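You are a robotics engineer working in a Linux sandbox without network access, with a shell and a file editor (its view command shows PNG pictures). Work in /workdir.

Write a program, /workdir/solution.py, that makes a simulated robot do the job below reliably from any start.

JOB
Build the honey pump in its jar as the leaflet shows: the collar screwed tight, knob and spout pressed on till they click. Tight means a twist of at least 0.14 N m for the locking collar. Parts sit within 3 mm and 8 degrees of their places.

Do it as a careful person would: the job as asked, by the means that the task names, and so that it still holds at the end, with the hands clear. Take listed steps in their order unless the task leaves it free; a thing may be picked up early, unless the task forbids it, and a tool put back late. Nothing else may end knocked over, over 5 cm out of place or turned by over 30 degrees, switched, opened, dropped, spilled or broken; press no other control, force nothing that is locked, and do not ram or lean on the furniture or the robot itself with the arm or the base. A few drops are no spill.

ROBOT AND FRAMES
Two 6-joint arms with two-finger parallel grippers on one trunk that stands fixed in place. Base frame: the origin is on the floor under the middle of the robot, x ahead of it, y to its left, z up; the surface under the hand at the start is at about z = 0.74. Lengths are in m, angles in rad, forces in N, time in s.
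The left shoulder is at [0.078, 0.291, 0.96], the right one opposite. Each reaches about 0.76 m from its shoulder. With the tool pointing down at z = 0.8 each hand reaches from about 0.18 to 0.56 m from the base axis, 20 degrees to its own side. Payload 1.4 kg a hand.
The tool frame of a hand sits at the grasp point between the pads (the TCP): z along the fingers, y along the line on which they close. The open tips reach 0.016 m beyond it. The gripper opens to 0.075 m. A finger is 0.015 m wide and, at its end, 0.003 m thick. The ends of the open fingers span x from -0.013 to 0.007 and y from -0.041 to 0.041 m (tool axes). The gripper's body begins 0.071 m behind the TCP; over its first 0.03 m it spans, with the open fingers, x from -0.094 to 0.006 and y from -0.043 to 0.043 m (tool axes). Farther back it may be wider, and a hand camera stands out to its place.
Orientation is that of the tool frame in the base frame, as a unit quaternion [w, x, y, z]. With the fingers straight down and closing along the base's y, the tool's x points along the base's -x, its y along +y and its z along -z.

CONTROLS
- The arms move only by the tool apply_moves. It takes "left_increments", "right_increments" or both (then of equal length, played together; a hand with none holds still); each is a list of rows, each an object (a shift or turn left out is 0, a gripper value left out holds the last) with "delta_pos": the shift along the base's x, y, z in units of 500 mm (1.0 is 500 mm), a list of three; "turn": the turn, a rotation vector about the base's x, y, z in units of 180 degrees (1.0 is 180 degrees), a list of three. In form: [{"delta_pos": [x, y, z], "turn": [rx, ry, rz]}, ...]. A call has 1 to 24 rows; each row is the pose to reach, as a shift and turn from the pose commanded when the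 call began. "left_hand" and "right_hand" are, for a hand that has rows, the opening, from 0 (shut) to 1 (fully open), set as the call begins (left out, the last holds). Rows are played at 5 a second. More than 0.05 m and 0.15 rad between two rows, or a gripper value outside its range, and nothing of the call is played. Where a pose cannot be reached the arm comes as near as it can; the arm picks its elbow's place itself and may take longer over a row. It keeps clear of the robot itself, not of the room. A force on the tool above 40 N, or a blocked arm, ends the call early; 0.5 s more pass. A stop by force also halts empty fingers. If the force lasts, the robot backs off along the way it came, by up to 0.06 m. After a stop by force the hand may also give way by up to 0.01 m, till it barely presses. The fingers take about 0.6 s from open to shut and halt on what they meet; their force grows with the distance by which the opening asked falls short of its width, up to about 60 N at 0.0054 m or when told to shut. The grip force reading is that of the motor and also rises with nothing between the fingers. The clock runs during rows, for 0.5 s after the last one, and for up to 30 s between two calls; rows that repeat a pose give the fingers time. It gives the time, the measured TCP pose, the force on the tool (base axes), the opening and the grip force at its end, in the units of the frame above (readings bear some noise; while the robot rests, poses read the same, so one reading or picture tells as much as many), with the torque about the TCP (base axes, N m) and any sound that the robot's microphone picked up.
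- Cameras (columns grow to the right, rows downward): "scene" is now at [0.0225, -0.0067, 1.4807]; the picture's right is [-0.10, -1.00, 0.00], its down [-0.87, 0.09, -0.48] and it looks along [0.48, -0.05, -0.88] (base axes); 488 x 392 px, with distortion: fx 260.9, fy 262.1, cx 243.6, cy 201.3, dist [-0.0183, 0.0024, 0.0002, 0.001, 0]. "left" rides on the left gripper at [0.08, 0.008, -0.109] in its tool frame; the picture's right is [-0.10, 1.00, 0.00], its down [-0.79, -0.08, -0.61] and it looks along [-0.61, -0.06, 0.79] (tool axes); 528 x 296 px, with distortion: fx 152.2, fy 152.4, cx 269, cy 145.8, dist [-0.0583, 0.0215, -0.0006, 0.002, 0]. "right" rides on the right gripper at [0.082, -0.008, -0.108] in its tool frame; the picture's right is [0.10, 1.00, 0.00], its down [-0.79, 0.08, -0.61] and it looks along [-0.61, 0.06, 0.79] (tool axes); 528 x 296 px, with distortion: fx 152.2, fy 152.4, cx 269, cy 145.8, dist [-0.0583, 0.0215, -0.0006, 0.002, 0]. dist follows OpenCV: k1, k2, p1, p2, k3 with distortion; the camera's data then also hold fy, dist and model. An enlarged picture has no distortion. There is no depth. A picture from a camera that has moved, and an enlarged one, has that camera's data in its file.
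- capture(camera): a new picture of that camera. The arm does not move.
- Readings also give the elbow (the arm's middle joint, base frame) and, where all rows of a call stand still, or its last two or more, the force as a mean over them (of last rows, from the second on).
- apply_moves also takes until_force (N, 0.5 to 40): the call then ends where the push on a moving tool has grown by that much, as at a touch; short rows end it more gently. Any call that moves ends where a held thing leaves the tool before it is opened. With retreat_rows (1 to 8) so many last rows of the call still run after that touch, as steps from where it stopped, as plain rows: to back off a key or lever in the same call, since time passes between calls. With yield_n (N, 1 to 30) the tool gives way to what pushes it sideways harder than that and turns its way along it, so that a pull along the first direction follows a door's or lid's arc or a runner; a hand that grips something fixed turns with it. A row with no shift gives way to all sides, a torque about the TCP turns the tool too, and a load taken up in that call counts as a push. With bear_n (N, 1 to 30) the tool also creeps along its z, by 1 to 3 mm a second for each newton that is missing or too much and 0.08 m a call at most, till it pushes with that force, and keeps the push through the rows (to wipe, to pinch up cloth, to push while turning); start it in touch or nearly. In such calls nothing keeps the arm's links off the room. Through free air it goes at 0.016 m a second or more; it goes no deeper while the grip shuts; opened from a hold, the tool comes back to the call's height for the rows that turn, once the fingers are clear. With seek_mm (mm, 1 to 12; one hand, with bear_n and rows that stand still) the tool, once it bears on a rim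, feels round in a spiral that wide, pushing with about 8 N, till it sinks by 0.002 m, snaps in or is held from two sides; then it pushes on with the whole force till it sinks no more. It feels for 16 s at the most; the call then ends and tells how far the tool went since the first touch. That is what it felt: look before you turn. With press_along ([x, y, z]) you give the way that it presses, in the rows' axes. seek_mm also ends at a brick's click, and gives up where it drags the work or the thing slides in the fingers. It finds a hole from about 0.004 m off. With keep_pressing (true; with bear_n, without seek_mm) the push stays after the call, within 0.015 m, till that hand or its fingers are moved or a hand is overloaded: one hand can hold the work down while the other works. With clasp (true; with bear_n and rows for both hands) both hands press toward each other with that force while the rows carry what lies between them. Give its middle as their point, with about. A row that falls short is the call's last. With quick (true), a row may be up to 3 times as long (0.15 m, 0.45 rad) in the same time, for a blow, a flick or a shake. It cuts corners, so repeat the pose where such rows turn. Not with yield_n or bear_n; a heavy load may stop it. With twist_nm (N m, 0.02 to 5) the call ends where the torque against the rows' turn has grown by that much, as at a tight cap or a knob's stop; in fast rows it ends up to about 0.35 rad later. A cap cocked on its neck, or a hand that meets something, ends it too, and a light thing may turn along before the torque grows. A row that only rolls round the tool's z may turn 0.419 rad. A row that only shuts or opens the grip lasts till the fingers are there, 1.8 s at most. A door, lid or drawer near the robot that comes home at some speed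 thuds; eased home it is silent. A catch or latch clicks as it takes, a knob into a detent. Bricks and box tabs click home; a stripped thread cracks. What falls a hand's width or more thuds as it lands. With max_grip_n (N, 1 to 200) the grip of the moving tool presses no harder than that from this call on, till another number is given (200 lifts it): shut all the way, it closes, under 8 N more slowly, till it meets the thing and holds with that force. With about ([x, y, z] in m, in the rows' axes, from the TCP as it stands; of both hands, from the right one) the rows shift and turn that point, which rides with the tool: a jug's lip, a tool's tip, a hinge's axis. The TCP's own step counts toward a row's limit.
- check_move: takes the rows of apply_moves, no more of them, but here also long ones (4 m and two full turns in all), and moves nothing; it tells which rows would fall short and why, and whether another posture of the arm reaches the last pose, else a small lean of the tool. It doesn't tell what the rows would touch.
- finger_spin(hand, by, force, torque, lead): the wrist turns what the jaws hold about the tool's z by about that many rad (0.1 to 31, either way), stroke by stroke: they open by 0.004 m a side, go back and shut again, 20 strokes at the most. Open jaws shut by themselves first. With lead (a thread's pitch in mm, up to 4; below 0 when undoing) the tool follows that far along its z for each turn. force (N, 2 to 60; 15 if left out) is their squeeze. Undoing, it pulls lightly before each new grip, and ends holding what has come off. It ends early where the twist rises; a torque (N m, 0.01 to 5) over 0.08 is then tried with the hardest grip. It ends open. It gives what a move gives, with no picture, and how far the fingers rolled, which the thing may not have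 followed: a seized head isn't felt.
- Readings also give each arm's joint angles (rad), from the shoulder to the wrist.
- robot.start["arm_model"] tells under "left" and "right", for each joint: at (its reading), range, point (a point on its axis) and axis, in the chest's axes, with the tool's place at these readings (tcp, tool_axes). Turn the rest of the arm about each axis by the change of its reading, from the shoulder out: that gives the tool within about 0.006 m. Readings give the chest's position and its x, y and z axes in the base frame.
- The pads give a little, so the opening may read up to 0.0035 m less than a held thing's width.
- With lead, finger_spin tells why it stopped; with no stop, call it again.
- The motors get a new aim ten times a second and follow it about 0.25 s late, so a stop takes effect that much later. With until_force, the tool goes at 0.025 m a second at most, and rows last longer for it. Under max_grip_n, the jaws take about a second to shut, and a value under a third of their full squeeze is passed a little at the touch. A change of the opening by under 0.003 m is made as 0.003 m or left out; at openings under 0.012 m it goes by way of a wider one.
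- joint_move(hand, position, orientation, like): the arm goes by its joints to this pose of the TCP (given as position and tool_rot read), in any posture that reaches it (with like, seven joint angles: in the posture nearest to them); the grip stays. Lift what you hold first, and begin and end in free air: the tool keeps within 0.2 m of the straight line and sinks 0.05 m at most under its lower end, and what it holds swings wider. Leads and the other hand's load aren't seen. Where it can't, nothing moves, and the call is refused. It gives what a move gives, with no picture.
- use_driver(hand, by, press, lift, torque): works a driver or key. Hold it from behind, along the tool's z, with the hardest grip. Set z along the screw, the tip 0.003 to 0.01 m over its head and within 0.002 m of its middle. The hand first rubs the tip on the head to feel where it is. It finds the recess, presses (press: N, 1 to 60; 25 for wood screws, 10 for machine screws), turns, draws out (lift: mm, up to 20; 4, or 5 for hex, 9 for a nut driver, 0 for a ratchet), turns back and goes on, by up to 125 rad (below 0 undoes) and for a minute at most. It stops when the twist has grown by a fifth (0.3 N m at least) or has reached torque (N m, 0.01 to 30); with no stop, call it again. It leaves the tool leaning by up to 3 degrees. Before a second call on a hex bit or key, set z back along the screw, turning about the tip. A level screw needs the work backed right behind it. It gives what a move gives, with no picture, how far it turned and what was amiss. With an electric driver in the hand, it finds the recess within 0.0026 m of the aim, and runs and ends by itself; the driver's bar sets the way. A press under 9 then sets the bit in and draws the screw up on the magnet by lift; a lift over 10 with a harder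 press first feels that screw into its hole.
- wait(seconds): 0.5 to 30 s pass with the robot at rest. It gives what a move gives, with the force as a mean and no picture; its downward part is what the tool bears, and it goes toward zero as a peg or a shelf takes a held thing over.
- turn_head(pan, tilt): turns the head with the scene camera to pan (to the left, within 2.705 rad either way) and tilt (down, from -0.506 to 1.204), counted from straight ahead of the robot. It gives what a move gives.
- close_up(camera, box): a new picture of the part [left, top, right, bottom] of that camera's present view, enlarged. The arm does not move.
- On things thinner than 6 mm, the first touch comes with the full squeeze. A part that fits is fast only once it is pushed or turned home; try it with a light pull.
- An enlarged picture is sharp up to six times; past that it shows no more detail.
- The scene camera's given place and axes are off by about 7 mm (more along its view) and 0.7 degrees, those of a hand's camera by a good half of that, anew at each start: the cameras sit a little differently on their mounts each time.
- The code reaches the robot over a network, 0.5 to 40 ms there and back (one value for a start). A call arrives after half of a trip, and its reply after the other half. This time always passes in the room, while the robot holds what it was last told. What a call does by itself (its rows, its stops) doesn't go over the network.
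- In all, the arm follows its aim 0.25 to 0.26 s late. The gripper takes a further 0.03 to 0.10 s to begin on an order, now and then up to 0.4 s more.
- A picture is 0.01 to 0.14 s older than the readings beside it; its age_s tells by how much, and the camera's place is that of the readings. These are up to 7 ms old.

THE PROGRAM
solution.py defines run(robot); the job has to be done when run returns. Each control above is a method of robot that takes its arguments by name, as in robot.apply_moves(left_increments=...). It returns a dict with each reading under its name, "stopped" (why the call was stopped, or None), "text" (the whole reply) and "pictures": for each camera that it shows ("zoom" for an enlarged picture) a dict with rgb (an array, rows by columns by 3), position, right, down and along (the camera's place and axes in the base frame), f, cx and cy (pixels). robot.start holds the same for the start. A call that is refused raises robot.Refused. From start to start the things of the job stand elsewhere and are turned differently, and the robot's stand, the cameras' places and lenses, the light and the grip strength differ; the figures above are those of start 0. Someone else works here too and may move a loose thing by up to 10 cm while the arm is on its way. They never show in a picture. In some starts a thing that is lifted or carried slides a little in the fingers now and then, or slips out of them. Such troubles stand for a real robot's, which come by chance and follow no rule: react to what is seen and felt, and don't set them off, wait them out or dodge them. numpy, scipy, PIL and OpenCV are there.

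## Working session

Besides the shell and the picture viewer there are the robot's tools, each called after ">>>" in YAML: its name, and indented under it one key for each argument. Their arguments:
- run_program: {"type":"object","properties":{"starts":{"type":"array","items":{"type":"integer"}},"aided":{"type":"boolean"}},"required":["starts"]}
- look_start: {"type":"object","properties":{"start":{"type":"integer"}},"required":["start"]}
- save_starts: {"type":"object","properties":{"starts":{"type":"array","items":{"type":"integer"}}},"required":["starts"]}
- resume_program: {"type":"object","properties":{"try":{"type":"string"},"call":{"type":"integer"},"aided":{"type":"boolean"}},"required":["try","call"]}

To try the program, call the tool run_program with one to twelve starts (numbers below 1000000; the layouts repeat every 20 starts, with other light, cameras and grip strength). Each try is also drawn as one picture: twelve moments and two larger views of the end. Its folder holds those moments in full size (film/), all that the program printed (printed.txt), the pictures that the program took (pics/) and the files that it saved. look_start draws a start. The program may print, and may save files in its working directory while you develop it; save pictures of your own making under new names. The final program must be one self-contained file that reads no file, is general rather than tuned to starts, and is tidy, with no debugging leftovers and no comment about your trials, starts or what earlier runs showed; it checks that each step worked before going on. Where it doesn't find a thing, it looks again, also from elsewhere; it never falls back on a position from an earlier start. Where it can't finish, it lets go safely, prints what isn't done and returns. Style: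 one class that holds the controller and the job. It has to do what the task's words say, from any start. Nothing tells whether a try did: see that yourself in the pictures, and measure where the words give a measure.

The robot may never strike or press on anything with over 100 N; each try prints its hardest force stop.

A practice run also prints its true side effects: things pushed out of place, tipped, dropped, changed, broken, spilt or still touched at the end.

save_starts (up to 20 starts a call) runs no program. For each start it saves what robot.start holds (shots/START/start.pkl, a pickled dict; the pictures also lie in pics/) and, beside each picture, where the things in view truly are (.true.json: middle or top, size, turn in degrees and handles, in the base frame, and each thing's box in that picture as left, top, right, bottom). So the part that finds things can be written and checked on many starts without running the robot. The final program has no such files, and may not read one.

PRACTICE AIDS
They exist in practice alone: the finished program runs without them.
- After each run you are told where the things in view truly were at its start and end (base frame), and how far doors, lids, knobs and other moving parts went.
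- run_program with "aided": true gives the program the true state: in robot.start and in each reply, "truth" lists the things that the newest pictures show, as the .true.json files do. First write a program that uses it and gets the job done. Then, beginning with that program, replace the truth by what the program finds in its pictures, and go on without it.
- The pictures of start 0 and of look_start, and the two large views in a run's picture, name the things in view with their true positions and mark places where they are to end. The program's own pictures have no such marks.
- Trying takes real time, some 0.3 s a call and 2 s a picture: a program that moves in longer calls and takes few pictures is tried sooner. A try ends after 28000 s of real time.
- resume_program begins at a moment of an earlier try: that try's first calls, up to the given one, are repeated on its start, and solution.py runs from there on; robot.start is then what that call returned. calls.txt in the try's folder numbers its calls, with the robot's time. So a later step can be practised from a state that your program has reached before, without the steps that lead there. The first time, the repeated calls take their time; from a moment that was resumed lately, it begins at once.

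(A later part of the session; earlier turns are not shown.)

```bash
cd /workdir && cat src/a_head.py src/b_shapes.py src/c_parts.py
```

```text
"""Builds the honey pump in its jar, step by step as the leaflet shows.

All places are held in the kit's frame: its origin is on the board under the middle of the jar,
x points away from the robot and z up. Cameras and parts are placed in it by fitting the outlines
of their models to the edges in the pictures.
"""
import itertools
from types import SimpleNamespace as Record

import cv2
import numpy as np
from scipy.sparse.csgraph import dijkstra
from scipy.spatial import ConvexHull
from scipy.spatial.transform import Rotation

MM = 0.001
DEG = np.pi / 180
X, Y, Z = np.eye(3)


# ---------------------------------------------------------------- rigid motions
# These take single vectors and poses (4 x 4) as well as stacks of them.

def rot(vectors):
    vectors = np.array(vectors, float)
    return Rotation.from_rotvec(vectors.reshape(-1, 3)).as_matrix().reshape(vectors.shape + (3,))


def rotvec(matrices):
    return Rotation.from_matrix(matrices.reshape(-1, 3, 3)).as_rotvec().reshape(matrices.shape[:-1])


def pose(position=(0, 0, 0), rotation=np.eye(3)):
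    frame = np.zeros(np.broadcast_shapes(np.shape(position)[:-1], rotation.shape[:-2]) + (4, 4))
    frame[..., :3, :3], frame[..., :3, 3], frame[..., 3, 3] = rotation, position, 1
    return frame


def spin(axis, angles):
    return pose(rotation=rot(np.multiply.outer(angles, axis)))


def inverse(frame):
    back = frame[..., :3, :3].swapaxes(-1, -2)
    return pose(-(back @ frame[..., :3, 3:])[..., 0], back)


def carry(frame, points):
    points = np.asarray(points, float)
    shift = frame[..., :3, 3] if points.ndim == 1 else frame[..., None, :3, 3]
    return points @ frame[..., :3, :3].swapaxes(-1, -2) + shift


def twist(first, second):
    """The shift and turn from one pose to another, in the axes of the first."""
    step = inverse(first) @ second
    return np.concatenate([step[..., :3, 3], rotvec(step[..., :3, :3])], -1)


def twisted(frame, step):
    return frame @ pose(step[..., :3], rot(step[..., 3:]))


def between(first, second, share):
    return twisted(first, share * twist(first, second))


def length(vectors):
    return np.linalg.norm(vectors, axis=-1)


def unit(vectors):
    return np.asarray(vectors, float) / (length(vectors)[..., None] + 1e-12)


def angle_between(first, second):
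    return np.arccos(np.clip((unit(first) * unit(second)).sum(-1), -1, 1))


def swing(first, second):
    """The shortest rotation that takes one direction to another."""
    axis = np.cross(first, np.add(second, (1e-8, 0.7e-8, 0.4e-8)))
    return rot(unit(1e6 * axis) * angle_between(first, second)[..., None])


def grid(*ranges):
    return np.array(list(itertools.product(*ranges)), float)


def steps(low, high, step):
    return np.arange(low, high + step / 2, step)


def thinned(count, most):
    return np.unique(np.linspace(0, count - 1, min(count, most)).astype(int))


# ---------------------------------------------------------------- shapes
# A shape has edges, for finding it in pictures, and convex solids, for what it hides
# and touches. An edge sample is a point, a tangent and the radius that rounds it.
# The makers below take millimetres.

def edge(points, radius=0.0, step=2.0):
    points = np.asarray(points, float)
    run = np.r_[0, np.cumsum(length(np.diff(points, axis=0)))]
    marks = np.linspace(0, run[-1], 2 * max(2, round(run[-1] / step)) + 1)
    places = np.transpose([np.interp(marks, run, column) for column in points.T])
    middles = places[1::2] * MM
    return np.c_[middles, unit(np.diff(places[::2], axis=0)), np.full(len(middles), radius * MM)]


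def hoop(radius, height, centre=(0, 0), count=72):
    turn = np.linspace(0, 2 * np.pi, count + 1)
    return np.c_[centre[0] + radius * np.cos(turn), centre[1] + radius * np.sin(turn),
                 np.full(count + 1, height)]


def circle(radius, height, centre=(0, 0), rounding=0.0):
    return edge(hoop(radius, height, centre), rounding, min(radius / 4, 2.0))


def oblong(half_x, half_y, radius, height):
    signs = (1, 1), (-1, 1), (-1, -1), (1, -1)
    arcs = [hoop(radius, height, np.multiply(sign, (half_x - radius, half_y - radius)), 16)[4 * k:4 * k + 5]
            for k, sign in enumerate(signs)]
    return np.vstack(arcs + [arcs[0][:1]])


def faces(points):
    planes = ConvexHull(np.asarray(points, float) * MM).equations
    return planes[np.unique(planes.round(5) + 0.0, axis=0, return_index=True)[1]]


def solid(points, *holes):
    corners = np.asarray(points, float) * MM
    middle = (corners.min(0) + corners.max(0)) / 2
    return Record(planes=faces(points), holes=[faces(hole) for hole in holes], middle=middle,
                  reach=length(corners - middle).max(), corners=corners)


def drum(profile, centre=(0, 0)):
    return np.vstack([hoop(radius, height, centre, 16)[1:] for radius, height in profile])


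def shape(*pieces):
    edges = [piece for piece in pieces if isinstance(piece, np.ndarray)]
    solids = [piece for piece in pieces if hasattr(piece, "planes")]
    for piece in pieces:
        if hasattr(piece, "solids"):
            edges.append(piece.edges)
            solids += piece.solids
    return Record(edges=np.vstack(edges + [np.zeros((0, 7))]), solids=solids,
                  corners=np.vstack([piece.corners for piece in solids]))


def cylinder(radius, low, high, centre=(0, 0), bore=0.0, rims=(0, 1)):
    """An upright cylinder or tube; rims tells which of its two ends show as circles."""
    mouths = [circle(bore, (low, high)[end], centre) for end in rims if bore]
    holes = [drum([(bore, low - 1), (bore, high + 1)], centre)] if bore else []
    return shape(edge([(*centre, low), (*centre, high)], radius), *mouths,
                 *[circle(radius, (low, high)[end], centre) for end in rims],
                 solid(drum([(radius, low), (radius, high)], centre), *holes))


def box(xs, ys, zs, step=3.0, holes=(), foot=True):
    corners = grid(xs, ys, zs)
    pairs = [(a, b) for a, b in itertools.combinations(corners, 2)
             if np.sum(a != b) == 1 and (foot or max(a[2], b[2]) > zs[0])]
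    return shape(*[edge(pair, 0, step) for pair in pairs], solid(corners, *holes))


def pipe(path, radius):
    path = np.asarray(path, float)
    rods = [a + drum([(radius, 0), (radius, length(b - a))]) @ swing(Z, b - a).T for a, b in zip(path, path[1:])]
    return shape(edge(path, radius), *map(solid, rods))


def sphere(radius):
    profile = [(radius * np.cos(turn), radius * np.sin(turn)) for turn in np.linspace(-1.4, 1.4, 6)]
    return shape(circle(0.01, 0, rounding=radius), solid(drum(profile)))


def beads(points, radius):
    """Small balls (middle and radius) that stand for a moving thing when its way is checked."""
    return np.c_[points, np.full(len(points), radius)] * MM


# ---------------------------------------------------------------- the kit

BARREL, OUTLET = (0, 20), (0, -26)
BOARD_X, BOARD_Y, BOARD_THICK, TABLE_HEIGHT = (-170, 110), (-270, 270), 14, 0.74
TEES = (-125, 115), (-125, 205)
JAR_FLOOR, JAR_TOP, LID_THICK = 4, 90, 3.6

BOARD = box(BOARD_X, BOARD_Y, (-BOARD_THICK, 0), 6, foot=False)
STANDS = shape(
    cylinder(16.7, 0, 13.8, (-50, 205), 12.4), cylinder(6.7, 0, 13.7, (-50, 125)),
    cylinder(13.8, 0, 16.4, (-80, -216), 8.9), box((-134.5, -123), (-223.8, -208.2), (0, 46.8), foot=False),
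    *[cylinder(7.3, 0, 7, tee, rims=(0,)) for tee in TEES],
    *[box(xs, ys, (0, 16.3), foot=False) for xs in ((-56, -24), (24, 56)) for ys in ((-82, -76), (76, 82))],
    *[solid(grid(xs, ys, (0, 16))) for xs in ((-56, -49), (49, 56)) for ys in ((-76, -51), (51, 76))])
JAR = shape(
    edge(oblong(46, 72.7, 5, JAR_TOP + 0.2), 0, 3), edge(oblong(48, 75, 6, JAR_TOP - 0.3), 0, 3),
    edge([(-48, y, z) for y, z in ((50, 35.2), (50, 68.4), (-50, 68.4), (-50, 35.2), (50, 35.2))], 0, 3),
    *[edge([(x, y, 18), (x, y, 88)], 6, 3) for x, y in grid((-42, 42), (-69, 69))],
    solid(np.vstack([oblong(48, 75, 6, z) for z in (0, JAR_TOP)]), np.vstack([oblong(46, 73, 4, z) for z in (4, 99)])))
TABLE = shape(solid(grid((-235, 450), (-900, 330), (-60, -BOARD_THICK))))
LANDMARKS = "board", "stands", "jar"
# Room that the hands leave alone, for what stands beside and behind the board.
KEEP_OUT = shape(solid(np.vstack([oblong(100, 90, 60, -14), oblong(85, 75, 60, 70), oblong(50, 40, 39, 130)])
                       + (-15, -420, 0)),
                 solid(grid((-200, 150), (-900, -530), (-14, 50))),
                 solid([(x, y, z) for x, z in ((185, -14), (400, -14), (270, 265), (320, 265)) for y in (-170, 215)]))


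def body_shape():
    return shape(box((-19, 19), (-41, 41), (0, 7.6)), cylinder(15.8, 7.6, 82, BARREL, 11.9, ()),
                 cylinder(19.2, 82, 85.6, BARREL), cylinder(15.8, 85.6, 112, BARREL, 11.9, (1,)),
                 circle(15.8, 7.6, BARREL), cylinder(12.25, 7.6, 103.7, OUTLET, 9.1))


def lid_shape():
    holes = (16.9, BARREL), (13.35, OUTLET)
    return shape(box((-48, 48), (-75, 75), (0, LID_THICK), 3, [drum([(r, -1), (r, 5)], at) for r, at in holes]),
                 *[circle(r, z, at) for r, at in holes for z in (0, LID_THICK)],
                 box((33.5, 43), (-24.4, 24.4), (LID_THICK, 28)))


def knob_shape():
    dome = [(5.5 + 13.6 * np.cos(turn), 10.2 + 13.6 * np.sin(turn)) for turn in np.linspace(0, 1.57, 5)]
    return shape(edge([(0, 0, 0), (0, 0, 10.2)], 19), circle(19, 0), circle(5, 0),
                 circle(5.5, 10.2, rounding=13.6), solid(drum([(19, 0)] + dome), drum([(5, -1), (5, 12)])))


def spout_shape():
    bend = [(-11.6 * (1 - np.cos(turn)), 0, 24.1 + 11.6 * np.sin(turn)) for turn in np.linspace(0, np.pi / 2, 4)]
    path = np.array([(0, 0, 13.4), *bend, (-65.8, 0, 35.7), (-78.5, 0, 18.3)])
    mouth = hoop(5.3, 0) @ swing(Z, path[-1] - path[-2]).T + path[-1]
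    return shape(cylinder(8.35, -14.5, 0, rims=()), circle(7.1, -16), cylinder(12.5, 0, 13.4),
                 pipe(path, 5.3), edge(mouth, 0, 1.5))


SHAPES = {
    "body": body_shape(),
    "ball": sphere(8),
    "spring": shape(edge([(0, 0, 0), (0, 0, 55)], 11), *[circle(r, z) for r in (11, 9) for z in (0, 55)],
                    solid(drum([(10.5, 0), (10.5, 55)]), drum([(9, -1), (9, 56)]))),
    "plunger": shape(cylinder(11.25, 0, 13), cylinder(4.85, 13, 83.4, rims=(1,)), circle(3.7, 85),
                     solid(drum([(4.85, 83.4), (3.7, 85)]))),
    "lid": lid_shape(),
    "collar": shape(cylinder(21.15, 0, 23, bore=16.5, rims=(0,)), cylinder(21.15, 23, 26, bore=5.6, rims=(1,))),
    "ring": cylinder(11.8, 0, 11, bore=5.5),
    "knob": knob_shape(),
    "spout": spout_shape(),
}
```

```bash
cd /workdir && cat src/d_vision.py
```

```text
# ---------------------------------------------------------------- seeing
# A node is a pose that a fit may change; a thing is a shape at the end of a chain of nodes.

def node(frame, shift=None, turn=None):
    """A pose, with its uncertainty along and about its own axes (none: it is held fixed)."""
    made = Record(pose=frame.copy(), prior=frame.copy(), weight=None)
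    if shift is not None:
        made.weight = np.diag(1 / np.r_[np.ones(3) * shift, np.ones(3) * turn] ** 2)
    return made


def placed(chain):
    frame = np.eye(4)
    for link in chain:
        frame = frame @ link.pose
    return frame


def thing(name, form, *chain):
    return Record(name=name, shape=form, chain=chain)


def told_camera(picture):
    axes = np.c_[picture["right"], picture["down"], picture["along"]]
    return pose(picture["position"], Rotation.from_matrix(axes).as_matrix())


def zoom_box(lens, point, radius):
    """The box of a camera's picture that holds a ball, which is given in the camera's frame."""
    size = np.array(lens["rgb"].shape[1::-1])
    depth = max(point[2], 0.05)
    slope = np.clip(point[:2] / depth, -1.8, 1.8)
    bulge = np.polyval([lens["dist"][1], lens["dist"][0], 1], slope @ slope) if "dist" in lens else 1
    half = size * np.clip(lens["f"] * radius * length(point) / depth ** 2 / size[1], 1 / 12, 1 / 2)
    middle = np.clip(lens["f"] * bulge * slope + (lens["cx"], lens["cy"]), half, size - half)
    return np.r_[middle - half, middle + half].round().astype(int).tolist()


def make_view(picture):
    rgb = np.ascontiguousarray(picture["rgb"])
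    focal = np.array([picture["f"], picture.get("fy", picture["f"])])
    centre = np.array([picture["cx"], picture["cy"]]) - 0.5
    if picture.get("dist") is not None:
        lens = np.array([[focal[0], 0, centre[0]], [0, focal[1], centre[1]], [0, 0, 1]])
        maps = cv2.initUndistortRectifyMap(lens, np.array(picture["dist"], float), None, lens,
                                           rgb.shape[1::-1], cv2.CV_32FC1)
        rgb = cv2.remap(rgb, *maps, cv2.INTER_CUBIC, borderMode=cv2.BORDER_REPLICATE)
    smooth = cv2.GaussianBlur(rgb.astype(np.float32), (0, 0), 0.6)
    across, down = (cv2.Scharr(smooth, -1, *way, scale=1 / 32) for way in ((1, 0), (0, 1)))
    tensor = np.dstack([(across * across).mean(2), (across * down).mean(2), (down * down).mean(2)])
    tensor /= (cv2.GaussianBlur(smooth.mean(2), (0, 0), 1.5)[..., None] + 25) / 150
    grain = np.sqrt(np.percentile(tensor[..., 0] + tensor[..., 2], 30))
    told = told_camera(picture)
    return Record(rgb=rgb, focal=focal, centre=centre, size=np.array(rgb.shape[1::-1]), tensor=tensor,
                  faint=max(1.5, 2.5 * grain), told=told, chain=(node(told),), things=[])


def project(view, points):
    """Pixels of points that are given in the camera's own frame."""
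    return points[..., :2] / np.maximum(points[..., 2:], 1e-4) * view.focal + view.centre


def span(planes, eye, rays, margin):
    """Where rays from the eye enter and leave a convex solid, in parts of their length."""
    rate = rays @ planes[:, :3].T
    cut = -(planes[:, :3] @ eye + planes[:, 3] + margin) / np.where(np.abs(rate) < 1e-12, 1e-12, rate)
    return np.where(rate < -1e-12, cut, -np.inf).max(1), np.where(rate < -1e-12, np.inf, cut).min(1)


def hidden(eye, points, things, margin=0.3 * MM, start=0.0):
    """Which points the things hide from the eye; the first stretch of each ray may be left out."""
    blocked = np.zeros(len(points), bool)
    for other in things:
        back = inverse(placed(other.chain))
        origin = carry(back, eye)
        rays = carry(back, points) - origin
        lengths = (rays * rays).sum(1)
        for piece in other.shape.solids:
            way = piece.middle - origin
            near = np.flatnonzero(~blocked & (way @ way - (rays @ way) ** 2 / lengths < piece.reach ** 2))
            if len(near):
                enter, leave = span(piece.planes, origin, rays[near], margin)
                enter, leave = np.maximum(enter, start / np.sqrt(lengths[near])), np.minimum(leave, 1)
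                hit = enter < leave
                for hole in piece.holes:
                    first, last = span(hole, origin, rays[near], -margin)
                    hit &= (first > enter) | (last < leave)
                blocked[near[hit]] = True
    return blocked


def contour(form, eye):
    """The points and tangents of a shape's outline, seen from a point in its own frame."""
    points, tangents, radii = form.edges[:, :3], form.edges[:, 3:6], form.edges[:, 6:]
    toward = eye - points
    toward -= tangents * (toward * tangents).sum(1, keepdims=True)
    lean = np.minimum(radii / length(toward)[:, None], 1)
    toward = unit(toward)
    middle = points + radii * lean * toward
    aside = radii * np.sqrt(1 - lean ** 2) * np.cross(tangents, toward)
    round_ones = radii[:, 0] > 0
    return np.vstack([middle + aside, (middle - aside)[round_ones]]), np.vstack([tangents, tangents[round_ones]])


def outline(view, item, others):
    """The visible outline of a thing: points in the world, their pixels and normals."""
    camera, frame = placed(view.chain), placed(item.chain)
    points, tangents = contour(item.shape, carry(inverse(frame), camera[:3, 3]))
    points, tangents = carry(frame, points), tangents @ frame[:3, :3].T @ camera[:3, :3]
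    local = carry(inverse(camera), points)
    pixels = project(view, local)
    along = tangents[:, :2] - local[:, :2] * tangents[:, 2:] / np.maximum(local[:, 2:], 1e-4)
    keep = np.flatnonzero((local[:, 2] > 0.02) & (pixels > 3).all(1) & (pixels < view.size - 4).all(1)
                          & (length(along) > 0.25))
    keep = keep[~hidden(camera[:3, 3], points[keep], others)]
    return points[keep], pixels[keep], unit(along[keep, ::-1] * (1, -1))


def edge_marks(view, pixels, normals, reach):
    """Along each normal: the places (pixels) and worths (0 to 1) of the picture's edges."""
    steps = np.arange(-reach - 1, reach + 2, dtype=np.float32)
    grid = (pixels[:, None] + steps[:, None] * normals[:, None]).astype(np.float32)
    side = (normals[:, None, ::-1] * (1.3, -1.3)).astype(np.float32)
    tensor = sum(cv2.remap(view.tensor, grid + k * side, None, cv2.INTER_LINEAR) for k in (-1, 0, 1)) / 3
    nx, ny = normals[:, :1], normals[:, 1:]
    power = np.maximum(tensor[..., 0] * nx * nx + 2 * tensor[..., 1] * nx * ny + tensor[..., 2] * ny * ny, 0)
    aligned = power / (tensor[..., 0] + tensor[..., 2] + 1e-6)
    level = np.sqrt(power)
    before, here, after = level[:, :-2], level[:, 1:-1], level[:, 2:]
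    worth = np.clip(1 - view.faint / (here + 1e-6), 0, 1) * np.clip(4 * aligned[:, 1:-1] - 2.6, 0, 1)
    worth *= (here >= before) & (here > after)
    places = steps[1:-1] + np.clip((before - after) / (2 * (before - 2 * here + after) - 1e-6), -0.5, 0.5)
    best = np.argsort(-worth / (1 + np.abs(places) / reach), axis=1)[:, :6]
    return np.take_along_axis(places, best, 1), np.take_along_axis(worth, best, 1)


def gather(views, free, slack, names):
    """For every outline point: how the free nodes move it, and the edges that lie near it."""
    rows = []
    for view in views:
        camera = placed(view.chain)
        for item in view.things:
            moved = [(link, chain[:k + 1], sign) for chain, sign in ((item.chain, 1), (view.chain, -1))
                     for k, link in enumerate(chain) if id(link) in free
                     and not any(link is other for other in (view.chain if sign > 0 else item.chain))]
            if not moved or not len(item.shape.edges) or (names and item.name not in names):
                continue
            points, pixels, normals = outline(view, item, view.things)
            if len(points) < 4:
                continue
            local = carry(inverse(camera), points)
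            scaled = normals * view.focal / local[:, 2:]
            pull = np.c_[scaled, -(scaled * local[:, :2]).sum(1) / local[:, 2]] @ camera[:3, :3].T
            slopes = np.zeros((len(points), 6 * len(free)))
            for link, chain, sign in moved:
                frame = placed(chain)
                way = sign * pull @ frame[:3, :3]
                column = 6 * free[id(link)]
                slopes[:, column:column + 6] = np.c_[way, np.cross(carry(inverse(frame), points), way)]
            spread = np.clip(slack * view.focal[0] / local[:, 2], 0.8, 14)
            places, worths = edge_marks(view, pixels, normals, int(2 * spread.max()) + 3)
            rows.append((slopes, places, worths, spread, np.full(len(points), min(1, 60 / len(points)) ** 0.5)))
    return [np.concatenate(column) for column in zip(*rows)]


def fit(views, nodes, slacks=(2 * MM, 0.7 * MM, 0), names=None, hold=None):
    """Moves the nodes till the outlines lie on the pictures' edges; gives the information matrix."""
    free = {id(link): k for k, link in enumerate(nodes)}
    prior = np.zeros((6 * len(nodes),) * 2)
    for k, link in enumerate(nodes):
        prior[6 * k:6 * k + 6, 6 * k:6 * k + 6] = link.weight
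    information = prior
    for slack in slacks:
        found = gather(views, free, slack, names)
        if not found:
            break
        slopes, places, worths, spread, share = found
        home = np.concatenate([twist(link.pose, link.prior) for link in nodes])
        step = np.zeros(len(home))
        for narrowing in (1, 1, 0.8, 0.8, 0.6, 0.6, 0.5, 0.5):
            width = np.maximum(spread * narrowing, 0.8)
            belief = worths * np.exp(-0.5 * ((places - (slopes @ step)[:, None]) / width[:, None]) ** 2)
            total = belief.sum(1)
            weights = share * total / (total + 0.15) / (1.5 * width) ** 2
            information = prior + (slopes.T * weights) @ slopes
            aim = (belief * places).sum(1) / (total + 1e-9)
            step = np.linalg.solve(information, prior @ home + slopes.T @ (weights * aim))
        for k, link in enumerate(nodes):
            link.pose = twisted(link.pose, step[6 * k:6 * k + 6])
        if hold:
            hold()
    return information - prior


def agreement(views, name, tolerance=1.2):
    """The part of a thing's visible outline that lies on edges, and the number of its points."""
    hits = []
    for view in views:
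        for item in view.things:
            if item.name == name:
                _, pixels, normals = outline(view, item, view.things)
                if len(pixels):
                    places, worths = edge_marks(view, pixels, normals, 3)
                    hits.append((np.minimum(2 * worths, 1) * np.exp(-0.5 * (places / tolerance) ** 2)).max(1))
    hits = np.concatenate(hits + [[]])
    return (hits.mean() if len(hits) else 0.0), len(hits)


def edge_distances(view):
    """For each of eight directions, every pixel's distance to the nearest edge that faces it."""
    if not hasattr(view, "distances"):
        xx, xy, yy = np.moveaxis(view.tensor, 2, 0)
        level, facing = np.sqrt(xx + yy), 0.5 * np.arctan2(2 * xy, xx - yy)
        columns, rows = np.meshgrid(*[np.arange(n, dtype=np.float32) for n in view.size])
        ridge = level > 1.8 * view.faint
        for sign in (-1, 1):
            ridge &= level >= cv2.remap(level, columns + sign * np.cos(facing), rows + sign * np.sin(facing),
                                        cv2.INTER_LINEAR)
        view.distances = np.array([
            cv2.distanceTransform((~ridge | (np.cos(2 * facing - k * np.pi / 4) < 0.77)).astype(np.uint8),
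                                  cv2.DIST_L2, 3) for k in range(8)])
    return view.distances


def closeness(view, pixels, normals, tolerance):
    """1 where an outline pixel lies on an edge of its direction, 0 where it is far from one."""
    bins = np.round(np.arctan2(normals[..., 1], normals[..., 0]) * 8 / np.pi).astype(int) % 8
    spots = np.round(pixels).astype(int)
    inside = ((spots >= 0) & (spots < view.size)).all(-1)
    spots = np.clip(spots, 0, view.size - 1)
    return inside / (1 + (edge_distances(view)[bins, spots[..., 1], spots[..., 0]] / tolerance) ** 2)


def try_motions(view, motions, tolerance, names=None, most=120):
    """Scores motions of the named things, given in the world, by how their outlines meet edges."""
    found = [outline(view, item, view.things) for item in view.things
             if len(item.shape.edges) and (not names or item.name in names)]
    found = [[column[thinned(len(column), most)] for column in columns] for columns in found]
    points, _, normals = map(np.concatenate, zip(*found))
    motions = inverse(placed(view.chain)) @ motions
    local = points @ motions[:, :3, :3].transpose(0, 2, 1) + motions[:, None, :3, 3]
    return closeness(view, project(view, local), normals, tolerance).sum(1) / (len(points) + 1)


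def clearance(frames, balls, things, enough=30 * MM):
    """For each frame: the least gap between the beads that it carries and the things."""
    points = carry(frames, balls[:, :3]).reshape(-1, 3)
    radii = np.resize(balls[:, 3], len(points))
    gaps = np.full(len(points), enough)
    for item in things:
        frame = placed(item.chain)
        extent, near = carry(frame, item.shape.corners), np.arange(len(points))
        for k in 2, 1, 0:
            beyond = np.abs(points[near, k] - (extent[:, k].min() + extent[:, k].max()) / 2) - np.ptp(extent[:, k]) / 2
            near = near[beyond < radii[near] + enough]
        local = carry(inverse(frame), points[near])
        for piece in item.shape.solids:
            close = length(local - piece.middle) < piece.reach + radii[near] + enough
            spots, chosen = np.c_[local[close], np.ones(close.sum())], near[close]
            gap = (spots @ piece.planes.T).max(1)
            for hole in piece.holes:
                gap = np.maximum(gap, -(spots @ hole.T).max(1))
            gaps[chosen] = np.minimum(gaps[chosen], gap - radii[chosen])
    return gaps.reshape(frames.shape[:-2] + (len(balls),)).min(-1)


def colours(view, points):
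    """The picture's colours at points in the world (black outside of it)."""
    pixels = project(view, carry(inverse(placed(view.chain)), points.reshape(-1, 3))).astype(np.float32)
    return cv2.remap(view.rgb, pixels.reshape(len(points), -1, 2), None, cv2.INTER_LINEAR).reshape(points.shape)


def board_guesses(view):
    """Poses of the kit, in the frame of the view, at which the board covers the most blue."""
    cell, height = 5 * MM, TABLE_HEIGHT + BOARD_THICK * MM
    xs, ys = steps(-0.1, 1.1, cell), steps(-0.8, 0.8, cell)
    red, green, blue = colours(view, grid(xs, ys, [height]).reshape(len(xs), len(ys), 3)).astype(np.float32).T
    bluish = (((blue - red) > 0.12 * (red + green + blue + 30)) & (blue > green)).T.astype(np.float32) - 0.25
    offsets = grid(steps(-0.34, 0.34, cell), steps(-0.34, 0.34, cell), [0])
    found = []
    for yaw in steps(-45, 45, 3) * DEG:
        x, y, _ = (offsets @ rot(yaw * Z)).T / MM
        inside = (x > BOARD_X[0]) & (x < BOARD_X[1]) & (y > BOARD_Y[0]) & (y < BOARD_Y[1])
        cover = cv2.filter2D(bluish, -1, inside.reshape(137, 137).astype(np.float32) / inside.sum())
        row, column = np.unravel_index(cover.argmax(), cover.shape)
        found.append((cover.max(), pose((xs[row], ys[column], height), rot(yaw * Z))))
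    return [frame for cover, frame in sorted(found, key=lambda item: -item[0])[:3] if cover > 0.1]


def lock_on(views, link, motions, slack):
    """Places a camera's node from afar: tries its motions, and refines the best few by the kit's edges."""
    start, best = link.pose, (-1.0, link.pose)
    scores = sum(try_motions(view, start @ inverse(start @ motions), 2.5, LANDMARKS) for view in views)
    for k in np.argsort(-scores)[:4]:
        link.pose = start @ motions[k]
        fit(views, [link], slack * np.array([1, 0.6, 0.35, 0.2, 0]), LANDMARKS)
        best = max(best, (kit_agreement(views), link.pose), key=lambda item: item[0])
    link.pose = best[1]
    return best[0]


def kit_agreement(views):
    return np.mean([agreement(views, name)[0] for name in LANDMARKS])
```

```bash
cd /workdir && cat src/e_arm.py src/g_control.py src/h_look.py
```

```text
# ---------------------------------------------------------------- the arms

SIDES = {"left": 1, "right": -1}
JOINT_AXES = np.array([Z, Y, Y, Y, Z, X])
JOINT_SEATS = pose(MM * np.array([(0, 0, 0), (20, 0, 0), (0, 0, 264), (245, 0, 60), (74, 0, 0), (0, 0, 0)]))
JOINT_SEATS[2] = JOINT_SEATS[2] @ spin(Y, -np.pi / 2)
TOOL_SEAT = pose((0.1663, 0, -0.044), rot(Y * np.pi / 2))
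JOINT_LOW = np.array([-2.0, -1.5, 0.45, -1.51, -1.51, -2.04])
JOINT_HIGH = np.array([2.0, 2.0, 2.9, 1.51, 1.51, 2.04])
LINK_MASSES = (1, (0, 0, 0.13), 1.4), (2, (0.13, 0, 0.05), 1.0), (3, (0.06, 0, 0.02), 0.45), (5, (0.057, 0, 0), 1.0)
STIFFNESS = np.array([80, 80, 80, 12, 12, 12])
FRICTION_LAG = np.array([5, 16, 12, 12, 9, 8]) * 1e-3
BACKLASH = 0.002
FULL_OPENING = 0.075
TRUNK = shape(solid(grid((-60, 162), (-412, 412), (835, 895))), solid(drum([(30, 890), (30, 1500)], (-35, 0))))

# What the readings don't tell of an arm, in rows of six: the place of its foot, the seat of its tool,
# and for each joint its zero, its give under load, its backlash and what is left over.
FLAW_MEAN = np.array([[0] * 6] * 3 + [[0, 0, 0, 0.007, 0.007, 0], [BACKLASH] * 6, [0] * 6]).ravel()
FLAW_SPREAD = np.array([[0.02, 0.02, 0.008, 0.015, 0.015, 0.03], [0.001] * 3 + [0.007] * 3, [0.028] * 6,
                        [1e-4, 0.001, 0.001, 0.004, 0.006, 0.001], [0.0007] * 6,
                        [0.001, 0.001, 0.001, 0.002, 0.002, 0.002]]).ravel()


def links(angles):
    """The frames of the six joints and of the tool, from the arm's foot."""
    frames = [np.eye(4)]
    for k in range(6):
        frames.append(frames[-1] @ JOINT_SEATS[k] @ spin(JOINT_AXES[k], angles[..., k]))
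    return np.stack(frames[1:] + [frames[-1] @ TOOL_SEAT], -3)


def tool_at(angles):
    return links(angles)[..., 6, :, :]


def joint_angles(tools):
    """The joint angles that bring the tool to these poses; out of reach, the elbow is left straight."""
    wrist = carry(tools, (-0.044, 0, -0.1663))
    heading = np.arctan2(wrist[..., 1], wrist[..., 0])
    axes = rot(np.multiply.outer(-heading, Z)) @ tools[..., :3, :3]
    pitch = (np.arctan2(-axes[..., 2, 2], axes[..., 0, 2]) + np.pi / 2) % (2 * np.pi) - np.pi / 2
    yaw = np.arcsin(np.clip(axes[..., 1, 2], -1, 1))
    roll = np.arctan2(np.sin(pitch) * axes[..., 0, 1] + np.cos(pitch) * axes[..., 2, 1],
                      (axes[..., 1, 1] + 1e-12) / np.maximum(np.cos(yaw), 1e-6))
    out = length(wrist[..., :2]) - 0.02 - 0.074 * np.cos(pitch)
    up = wrist[..., 2] + 0.074 * np.sin(pitch)
    upper, fore = 0.264, np.hypot(0.245, 0.06)
    bend = np.arccos(np.clip((out ** 2 + up ** 2 - upper ** 2 - fore ** 2) / (2 * upper * fore), -1, 1))
    shoulder = np.arctan2(out, up) - np.arctan2(fore * np.sin(bend), upper + fore * np.cos(bend))
    elbow = bend + np.arctan2(0.06, 0.245)
    return np.stack([heading, shoulder, elbow, pitch - shoulder - elbow + np.pi / 2, yaw, roll], -1)


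def leeway(angles):
    """How far the nearest joint is from the end of its range."""
    return np.minimum(angles - JOINT_LOW, JOINT_HIGH - angles).min(-1)


def levers(frames, point):
    """How a point moves with each joint."""
    axes = np.einsum("kij,kj->ki", frames[:6, :3, :3], JOINT_AXES)
    return np.cross(axes, point - frames[:6, :3, 3])


def joint_errors(arm, angles, flaws):
    frames = links(angles)
    load = sum(-9.81 * mass * levers(frames, carry(frames[k], at))[:, 2] * (np.arange(6) <= k)
               for k, at, mass in LINK_MASSES)
    flank = np.clip(arm.flank + load / 0.04, -1, 1)
    return np.einsum("...kj,kj->...j", flaws[..., 2:, :], [np.ones(6), load, flank, np.ones(6)])


def true_links(arm, angles, flaws=None):
    """Where the links truly are, in the kit's frame, when the motors read these angles."""
    flaws = arm.flaws if flaws is None else flaws
    flaws = flaws.reshape(flaws.shape[:-1] + (6, 6))
    errors = joint_errors(arm, angles if angles.ndim == 1 else angles[len(angles) // 2], flaws)
    frames = twisted(arm.foot, flaws[..., :1, :]) @ links(angles + errors)
    frames[..., 6, :, :] = twisted(frames[..., 6, :, :], flaws[..., 1, :])
    return frames


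def motor_angles(arm, tools):
    """The readings at which the tool truly has these poses; exact for one, near enough for a stack."""
    flaws = arm.flaws.reshape(6, 6)
    true = joint_angles(inverse(twisted(arm.foot, flaws[0])) @ tools @ inverse(twisted(np.eye(4), flaws[1])))
    angles = true - joint_errors(arm, arm.angles, flaws)
    for _ in range(2 * (tools.ndim == 2)):
        angles = true - joint_errors(arm, angles, flaws)
    return angles


def tool_doubt(arm):
    """The tool's pose as reckoned, its slopes against the arm's flaws, and its covariance."""
    tools = true_links(arm, arm.angles, arm.flaws + 1e-5 * np.eye(37, 36, -1))[:, 6]
    slopes = twist(tools[0], tools[1:]).T / 1e-5
    return tools[0], slopes, slopes @ arm.doubt @ slopes.T


def learn_flaws(arm, seen, information):
    """A Kalman update of the arm's flaws from a fit that placed the tool."""
    reckoned, slopes, doubt = tool_doubt(arm)
    gain = arm.doubt @ slopes.T @ np.linalg.inv(doubt)
    arm.flaws = arm.flaws + gain @ twist(reckoned, seen)
    arm.doubt = arm.doubt - gain @ (doubt - np.linalg.inv(np.linalg.inv(doubt) + information)) @ gain.T


def note_travel(arm, angles):
    """Takes in a new reading: backlash changes sides, and what was only locally true fades."""
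    travel, arm.angles = angles - arm.angles, angles
    arm.flank = np.clip(arm.flank - travel / BACKLASH, -1, 1)
    kept = np.r_[np.ones(30), np.exp(-np.abs(travel) / 0.2 - 0.02)]
    arm.flaws = arm.flaws * kept
    arm.doubt = arm.doubt * np.outer(kept, kept) + np.diag((1 - kept ** 2) * FLAW_SPREAD ** 2)


def row_aims(start, end, pace):
    """Joint aims from one to another, no farther apart than a row may be."""
    tools = tool_at(np.linspace(start, end, 9))
    hops = twist(tools[:-1], tools[1:])
    count = 8 * max(length(hops[:, :3]).max() / 0.04, length(hops[:, 3:]).max() / 0.13, np.abs(end - start).max() / 1.2)
    return list(np.linspace(start, end, 2 + int(count / pace))[1:])


def tool_pose(position, heading, tilt, roll=0.0):
    """A tool that leans from straight down toward a heading."""
    return pose(position) @ spin(Z, heading) @ spin(Y, np.pi - np.asarray(tilt)) @ spin(Z, roll)


# A finger, level by level from its tip: z, x of the near and of the far edge, and thickness.
FINGER = np.array([(16, 5.4, -3, 3), (8, 6.2, -12.3, 3.9), (-14, 8.3, -26.7, 6.4), (-26, 9.4, -34.5, 10),
                   (-40, 10.8, -43.6, 14.4), (-56, 12.3, -56, 19), (-71, 12.3, -80, 20)])


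def finger_shape(side):
    levels = [[(x, side * y, z) for y in (0, thick) for x in (near, far)] for z, near, far, thick in FINGER]
    inner_near, inner_far, outer_near, _ = np.swapaxes(levels, 0, 1)
    lines = inner_near[:6], inner_far[:5], outer_near[:6], [outer_near[0], inner_near[0], inner_far[0]]
    return shape(*[edge(line, 0, 1.5) for line in lines], *[solid(a + b) for a, b in zip(levels, levels[1:])])


def finger_beads(side):
    rows = []
    for z, count in (14.2, 2), (9, 3), (2, 4), (-6, 4), (-14, 4), (-24, 4), (-36, 4), (-50, 4), (-62, 5):
        near, far, thick = (np.interp(-z, -FINGER[:, 0], column) for column in FINGER.T[1:])
        across = np.linspace(near - thick / 2, far + thick / 2, count)
        rows.append(beads(grid(across, [side * thick / 2], [z]), thick / 2))
    return np.vstack(rows)


FINGER_SHAPES = {side: finger_shape(side) for side in (-1, 1)}
FINGER_BEADS = {side: finger_beads(side) for side in (-1, 1)}
PALM = shape(solid(grid((-92, 12), (-46, 46), (-84, -58))), solid(grid((-100, -70), (-16, 16), (-116, -84))),
             solid(drum([(31, -84), (31, -175)], (-44, 0))), solid(grid((-20, 80), (-12, 12), (-128, -112))),
             solid(grid((70, 104), (-22, 22), (-136, -104))))
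PALM_BEADS = np.vstack([beads(grid((-1, -22, -43, -64, -84), (-36, -12, 12, 36), [-71]), 13),
                        beads(grid([-44], [0], (-108, -140, -170)), 33), beads([(-86, 0, -100)], 20),
                        beads(grid((0, 22, 44, 66), [0], [-120]), 10), beads(grid([87], (-6, 6), [-119]), 18)])
LIMBS = {1: ([(0, 0, 0), (0, 0, 264)], 42), 2: ([(0, 0, 0), (50, 0, 58), (245, 0, 60)], 38),
         3: ([(74, 0, -30), (74, 0, 100)], 42)}
LIMB_SHAPES = {k: shape(*pipe(path, radius).solids) for k, (path, radius) in LIMBS.items()}
LIMB_BEADS = {k: edge(path, radius, 45)[:, (0, 1, 2, 6)] for k, (path, radius) in LIMBS.items()}


def hand_beads(opening):
    return np.vstack([FINGER_BEADS[side] + (0, side * opening / 2, 0, 0) for side in (-1, 1)] + [PALM_BEADS])


# ---------------------------------------------------------------- the controller and the job

class HoneyPump:
    """Drives the robot through the leaflet. A step that can't be done raises RuntimeError."""

    def __init__(self, robot):
        self.robot = robot
        self.reply = robot.start
        self.arms = [self.make_arm(name, side) for name, side in SIDES.items()]
        self.scene = Record(name="scene", lens=robot.start["pictures"]["scene"], chain=None)
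        self.fixtures = []
        self.parts = []

    def make_arm(self, name, side):
        lens, shoulder = self.reply["pictures"][name], pose((0.06, 0.3 * side, 0.96))
        told = self.told_tool(name)
        arm = Record(name=name, side=side, lens=lens, shoulder=shoulder, foot=shoulder, flaws=FLAW_MEAN,
                     doubt=np.diag(FLAW_SPREAD ** 2), flank=np.zeros(6), lag=FRICTION_LAG.copy(), part=None,
                     angles=joint_angles(inverse(shoulder) @ told), width=FULL_OPENING, placed=False,
                     mount=node(inverse(told) @ told_camera(lens), 4 * MM, 0.1 * DEG))
        arm.aim, arm.rest = arm.angles, joint_angles(tool_pose((0.19, 0.2 * side, 0.07), 0.8 * side, 0.15))
        self.renew(arm)
        return arm

    # ---- readings

    def told_tool(self, name):
        turn = Rotation.from_quat(np.roll(self.reply[name + "_tool_rot"], -1))
        return pose(self.reply[name + "_position"], turn.as_matrix())

    def take(self, reply):
        self.reply = reply
        for arm in self.arms:
            angles = joint_angles(inverse(arm.shoulder) @ self.told_tool(arm.name))
            moved = length(tool_at(angles)[:3, 3] - tool_at(arm.angles)[:3, 3]) > 0.15 * MM
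            width, arm.width = arm.width, reply[arm.name + "_width"]
            if moved or abs(width - arm.width) > 0.15 * MM or np.abs(angles - arm.angles).max() > 0.004:
                note_travel(arm, angles)
                self.renew(arm)

    def renew(self, arm):
        """Gives the arm new nodes for where it is now; earlier views keep the ones that they saw."""
        tool, _, doubt = tool_doubt(arm)
        arm.tool = node(tool)
        arm.tool.weight = np.linalg.inv(doubt)
        arm.chain = arm.tool, arm.mount
        frames = true_links(arm, arm.angles)
        arm.things = [thing(arm.name + " finger", FINGER_SHAPES[side], arm.tool, node(pose(side * arm.width / 2 * Y)))
                      for side in (-1, 1)]
        arm.things += [thing("palm", PALM, arm.tool)]
        arm.things += [thing("limb", form, node(frames[k])) for k, form in LIMB_SHAPES.items()]

    def other(self, arm):
        return self.arms[arm is self.arms[0]]

    def standing(self, *left_out):
        """The fixtures, and the parts that are known to lie or sit somewhere."""
        return self.fixtures + [thing(part.name, part.shape, *part.chain) for part in self.parts
                                if len(part.chain) == 1 and not any(part is item for item in left_out)]

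    def carried(self, arm):
        return arm.things + [thing(part.name, part.shape, arm.tool, part.chain[1]) for part in [arm.part] if part]

    def things(self):
        return self.standing() + self.carried(self.arms[0]) + self.carried(self.arms[1])

    # ---- moving

    def send(self, arm, aims, **options):
        """Plays joint aims as rows; tells whether all of them were played."""
        for first in range(0, len(aims), 24):
            start, tools = tool_at(arm.aim), tool_at(np.array(aims[first:first + 24]))
            rows = [{"delta_pos": ((tool - start)[:3, 3] / 0.5).tolist(),
                     "turn": (rotvec(tool[:3, :3] @ start[:3, :3].T) / np.pi).tolist()} for tool in tools]
            self.take(self.robot.apply_moves(**{arm.name + "_increments": rows}, **options))
            arm.aim = aims[first:first + 24][-1]
            if self.reply["stopped"] or "out of reach" in self.reply["text"]:
                self.jump(arm, arm.angles)
                return False
        return True

    def jump(self, arm, angles):
        """A move by absolute pose, after which the robot's aim is known again."""
        angles = np.clip(angles, JOINT_LOW, JOINT_HIGH)
        tool, side = arm.shoulder @ tool_at(angles), arm.side
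        turn = np.roll(Rotation.from_matrix(tool[:3, :3]).as_quat(), 1)
        like = [-side * angles[0], angles[1], 0.0, angles[2], angles[3], np.pi / 2 + side * angles[4], -side * angles[5]]
        self.take(self.robot.joint_move(hand=arm.name, position=tool[:3, 3].tolist(), orientation=turn.tolist(),
                                        like=list(map(float, like))))
        arm.aim = angles

    def drive(self, arm, route, pace=1.0, push=0.0, **options):
        """Follows joint angles, with each joint's aim led by what its friction holds back."""
        aims, here, lead = [arm.aim], arm.angles, arm.aim - arm.angles - push
        for there in route:
            way = np.sign(there - here) * (np.abs(there - here) > 6e-4)
            turned = np.abs(way) * (way * lead < 0.6 * arm.lag) > 0
            lead = np.where(turned, 0.75 * way * arm.lag, np.clip(lead, -1.6 * arm.lag, 1.6 * arm.lag))
            if turned.any():
                aims += row_aims(aims[-1], here + lead + push, 1.0)
            aims += row_aims(aims[-1], there + lead + push, pace)
            here = there
        return self.send(arm, aims[1:], **options)

    def settle(self, arm, tool, within=0.5 * MM, push=0.0):
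        """Corrects the aim till the tool rests at a pose."""
        for _ in range(6):
            miss = twist(arm.tool.pose, tool)
            if length(miss[:3]) < within and length(miss[3:]) < within / 0.07:
                break
            self.drive(arm, [motor_angles(arm, tool)], 0.3, push)

    def glide(self, arm, tool, pace=0.4, **options):
        """Moves the tool along a straight line."""
        start = arm.tool.pose
        count = 1 + int(length(twist(start, tool) * (1, 1, 1, 0.1, 0.1, 0.1)) / (12 * MM))
        return self.drive(arm, [motor_angles(arm, between(start, tool, k / count)) for k in range(1, count + 1)],
                          pace, **options)

    def gaps(self, arm, postures, things):
        """The room that the arm and its load have in each of these postures."""
        frames = true_links(arm, postures)
        gaps = [clearance(frames[:, k], balls, things) for k, balls in LIMB_BEADS.items()]
        gaps.append(clearance(frames[:, 6], hand_beads(arm.width), things))
        if arm.part:
            gaps.append(clearance(frames[:, 6] @ arm.part.chain[1].pose, arm.part.beads, things))
        return np.min(gaps, 0)

    def find_route(self, arm, goal):
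        """The shortest way through free air over a few postures of raised arm, or None."""
        things = self.standing() + self.carried(self.other(arm))
        ends = np.array([arm.angles, goal])
        lifts = [end + (0, -up, out, (up - out) * keep, 0, 0) for end in (*ends, ends.mean(0))
                 for up, out in ((0.12, 0), (0.3, 0), (0.3, -0.25), (0.5, 0.3), (0.7, 0.2)) for keep in (0, 1)]
        stops = np.clip(np.vstack([ends, arm.rest, lifts]), JOINT_LOW, JOINT_HIGH)
        stops[:2] = ends
        tips = tool_at(stops)[:, :3, 3]
        room = self.gaps(arm, ends, things) - 1.5 * MM
        costs = length((stops[:, None] - stops) * (1, 1, 0.7, 0.4, 0.3, 0.2)) + 0.1
        checked = {}
        while True:
            total, before = dijkstra(costs, indices=0, return_predecessors=True)
            if not np.isfinite(total[1]):
                return None
            order = [1]
            while order[0]:
                order.insert(0, before[order[0]])
            for a, b in zip(order, order[1:]):
                if (a, b) not in checked:
                    postures = np.linspace(stops[a], stops[b], 3 + int(costs[a, b] / 0.025))
                    from_ends = length(tool_at(postures)[:, None, :3, 3] - tips[:2])
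                    needed = np.minimum((room + 0.15 * from_ends).min(1), 22 * MM)
                    checked[a, b] = (self.gaps(arm, postures, things) > needed).all()
                if not checked[a, b]:
                    costs[a, b] = np.inf
                    break
            else:
                return stops[order[1:]]

    def travel(self, arm, goal):
        """Takes the arm to joint angles through free air; the other arm makes way if it has to."""
        route = self.find_route(arm, goal)
        if route is None:
            self.park(self.other(arm))
            route = self.find_route(arm, goal)
        if route is None or not self.drive(arm, route, 0.7 if arm.part else 1.0):
            raise RuntimeError(f"the {arm.name} arm did not get through")

    def park(self, arm):
        if np.abs(arm.angles - arm.rest).max() > 0.1:
            route = self.find_route(arm, arm.rest)
            if route is not None:
                self.drive(arm, route)

    def set_fingers(self, arm, opening, force=200):
        self.send(arm, [arm.aim], **{arm.name + "_hand": float(np.clip(opening / FULL_OPENING, 0, 1))},
                  max_grip_n=force)

    # ---- looking

    def snap(self, camera, around=None, radius=0.0):
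        """A picture of a camera: the whole of it, or the enlarged surroundings of a point."""
        if around is None:
            picture = self.robot.capture(camera=camera.name)["pictures"][camera.name]
        else:
            box = zoom_box(camera.lens, carry(inverse(placed(camera.chain)), around), radius)
            picture = self.robot.close_up(camera=camera.name, box=box)["pictures"]["zoom"]
        view = make_view(picture)
        view.camera, view.chain, view.things = camera, camera.chain or view.chain, self.things()
        return view

    def find_kit(self):
        """Finds the board and the jar with the scene camera, and sets everything in their frame."""
        for arm in self.arms:
            self.jump(arm, arm.rest)
        for gaze in None, (0.0, 0.95), (0.6, 0.95), (-0.6, 0.95):
            if gaze and "head pan, tilt" in self.reply:
                self.take(self.robot.turn_head(pan=gaze[0], tilt=gaze[1]))
            self.scene.chain = None
            view = self.snap(self.scene)
            for guess in board_guesses(view):
                self.set_kit(guess)
                camera = node(inverse(guess) @ view.told, 30 * MM, 2 * DEG)
                view.chain, view.things, self.scene.chain = (camera,), self.things(), (camera,)
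                motions = pose(grid(*[steps(-24, 24, 4) * MM] * 2, [0])) @ spin(Z, steps(-3, 3, 1) * DEG)[:, None]
                lock_on([view], camera, inverse(camera.pose) @ motions.reshape(-1, 4, 4) @ camera.pose, 10 * MM)
                views = self.scene_views()
                fit(views, [camera], np.array([5, 3, 2, 1, 0, 0]) * MM, LANDMARKS)
                if kit_agreement(views) > 0.4:
                    kit = view.told @ inverse(camera.pose)
                    ray = kit[:3, 3] - view.told[:3, 3]
                    self.set_kit(pose(kit[:3, 3] + ray * (guess - kit)[2, 3] / ray[2], rot(rotvec(kit[:3, :3]) * Z)))
                    return views
        raise RuntimeError("the board with the jar was not found")

    def set_kit(self, kit):
        self.fixtures = [thing(name, form, node(np.eye(4))) for name, form in
                         (("board", BOARD), ("stands", STANDS), ("jar", JAR), ("table", TABLE), ("room", KEEP_OUT))]
        self.fixtures.append(thing("trunk", TRUNK, node(inverse(kit))))
        for arm in self.arms:
            arm.foot = inverse(kit) @ arm.shoulder
            self.renew(arm)

    def scene_views(self):
        return [self.snap(self.scene, (x, y, 0.02), 0.16) for x, y in grid((-0.11, 0.08), (-0.16, 0.16))]

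    def place_hand(self, arm, view):
        """Places a hand by a whole picture of its camera; the first time, also the camera on the hand."""
        if not arm.placed:
            shifts = pose(grid(*[steps(-10, 10, 1) * MM] * 3))
            tool, fingers = arm.tool.pose, [arm.name + " finger"]
            views = [view, self.snap(arm, carry(tool, -0.012 * Z), 0.035)]
            scores = sum(try_motions(each, tool @ shifts @ inverse(tool), 2.0, fingers) for each in views)
            arm.mount.pose = inverse(shifts[scores.argmax()]) @ arm.mount.prior
            fit(views, [arm.mount], np.array([2, 1, 0.5, 0]) * MM, fingers)
            turns = pose(rotation=rot(grid(*[steps(-12, 12, 1) * DEG] * 2, steps(-7.5, 7.5, 2.5) * DEG)))
            motions = pose(np.outer((-0.015, 0, 0.015), Z))[:, None] @ turns
            eye = pose(arm.mount.pose[:3, 3])
            arm.placed = lock_on([view], arm.tool, eye @ motions.reshape(-1, 4, 4) @ inverse(eye), 10 * MM) > 0.35
            if not arm.placed:
                raise RuntimeError(f"the {arm.name} camera did not make out the kit")
        doubt = np.sqrt(np.diag(np.linalg.inv(arm.tool.weight)))
        slack = np.clip(2 * length(doubt[:3]) + 0.4 * length(doubt[3:]), 2 * MM, 10 * MM)
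        return fit([view], [arm.tool], slack * np.array([1, 0.6, 0.3, 0]), LANDMARKS)

    def look(self, arm, around, radius):
        """A whole and an enlarged picture of a hand's camera, with the hand placed by them."""
        views = [self.snap(arm)]
        self.place_hand(arm, views[0])
        views.append(self.snap(arm, around, radius))
        self.learn(arm, fit(views, [arm.tool], (1.5 * MM, 0.7 * MM, 0), LANDMARKS))
        return views

    def learn(self, arm, information):
        floor = np.diag(np.repeat([0.25 * MM, 0.06 * DEG], 3) ** 2)
        learn_flaws(arm, arm.tool.pose, np.linalg.inv(np.linalg.inv(information + np.eye(6)) + floor))
        arm.tool.prior, arm.tool.weight = arm.tool.pose, np.linalg.inv(tool_doubt(arm)[2])

    def go_to_watch(self, arm, target, distances, worth, things=()):
        """Aims a hand's camera at a target from the free place whose line of sight is worth most."""
        heading, slope, distance, roll = grid(steps(-165, 180, 15) * DEG, steps(0, 70, 10) * DEG, distances,
                                              steps(-90, 90, 30) * DEG).T
        sights = tool_pose(target, heading, slope, roll) @ pose(-np.outer(distance, Z))
        tools = sights @ spin(Y, 20 * DEG) @ pose(-arm.mount.pose[:3, 3])
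        postures = motor_angles(arm, tools)
        scores = worth(sights[:, :3, 3], roll) - 0.03 * length(postures - arm.angles)
        usable = np.flatnonzero((leeway(postures) > 0.05) & (tools[:, 2, 3] > 0.12) & np.isfinite(scores))
        things = self.standing() + self.carried(self.other(arm)) + list(things)
        for batch in np.array_split(usable[np.argsort(-scores[usable])], 1 + len(usable) // 40):
            batch = batch[~hidden(np.asarray(target), sights[batch, :3, 3], things, start=30 * MM)]
            for k in batch[self.gaps(arm, postures[batch], things) > 28 * MM] if len(batch) else ():
                route = self.find_route(arm, postures[k])
                if route is not None:
                    return self.drive(arm, route)
        return False

    def hand_views(self, arm, around, radius=0.12):
        """Views of a place from as straight above as the arm gets."""
        def worth(eyes, roll):
            return unit(eyes - around)[:, 2] - 1.5 * length(eyes - around) - 0.1 * np.abs(roll)
        return self.look(arm, around, radius) if self.go_to_watch(arm, around, (0.34, 0.39, 0.45), worth) else []
```

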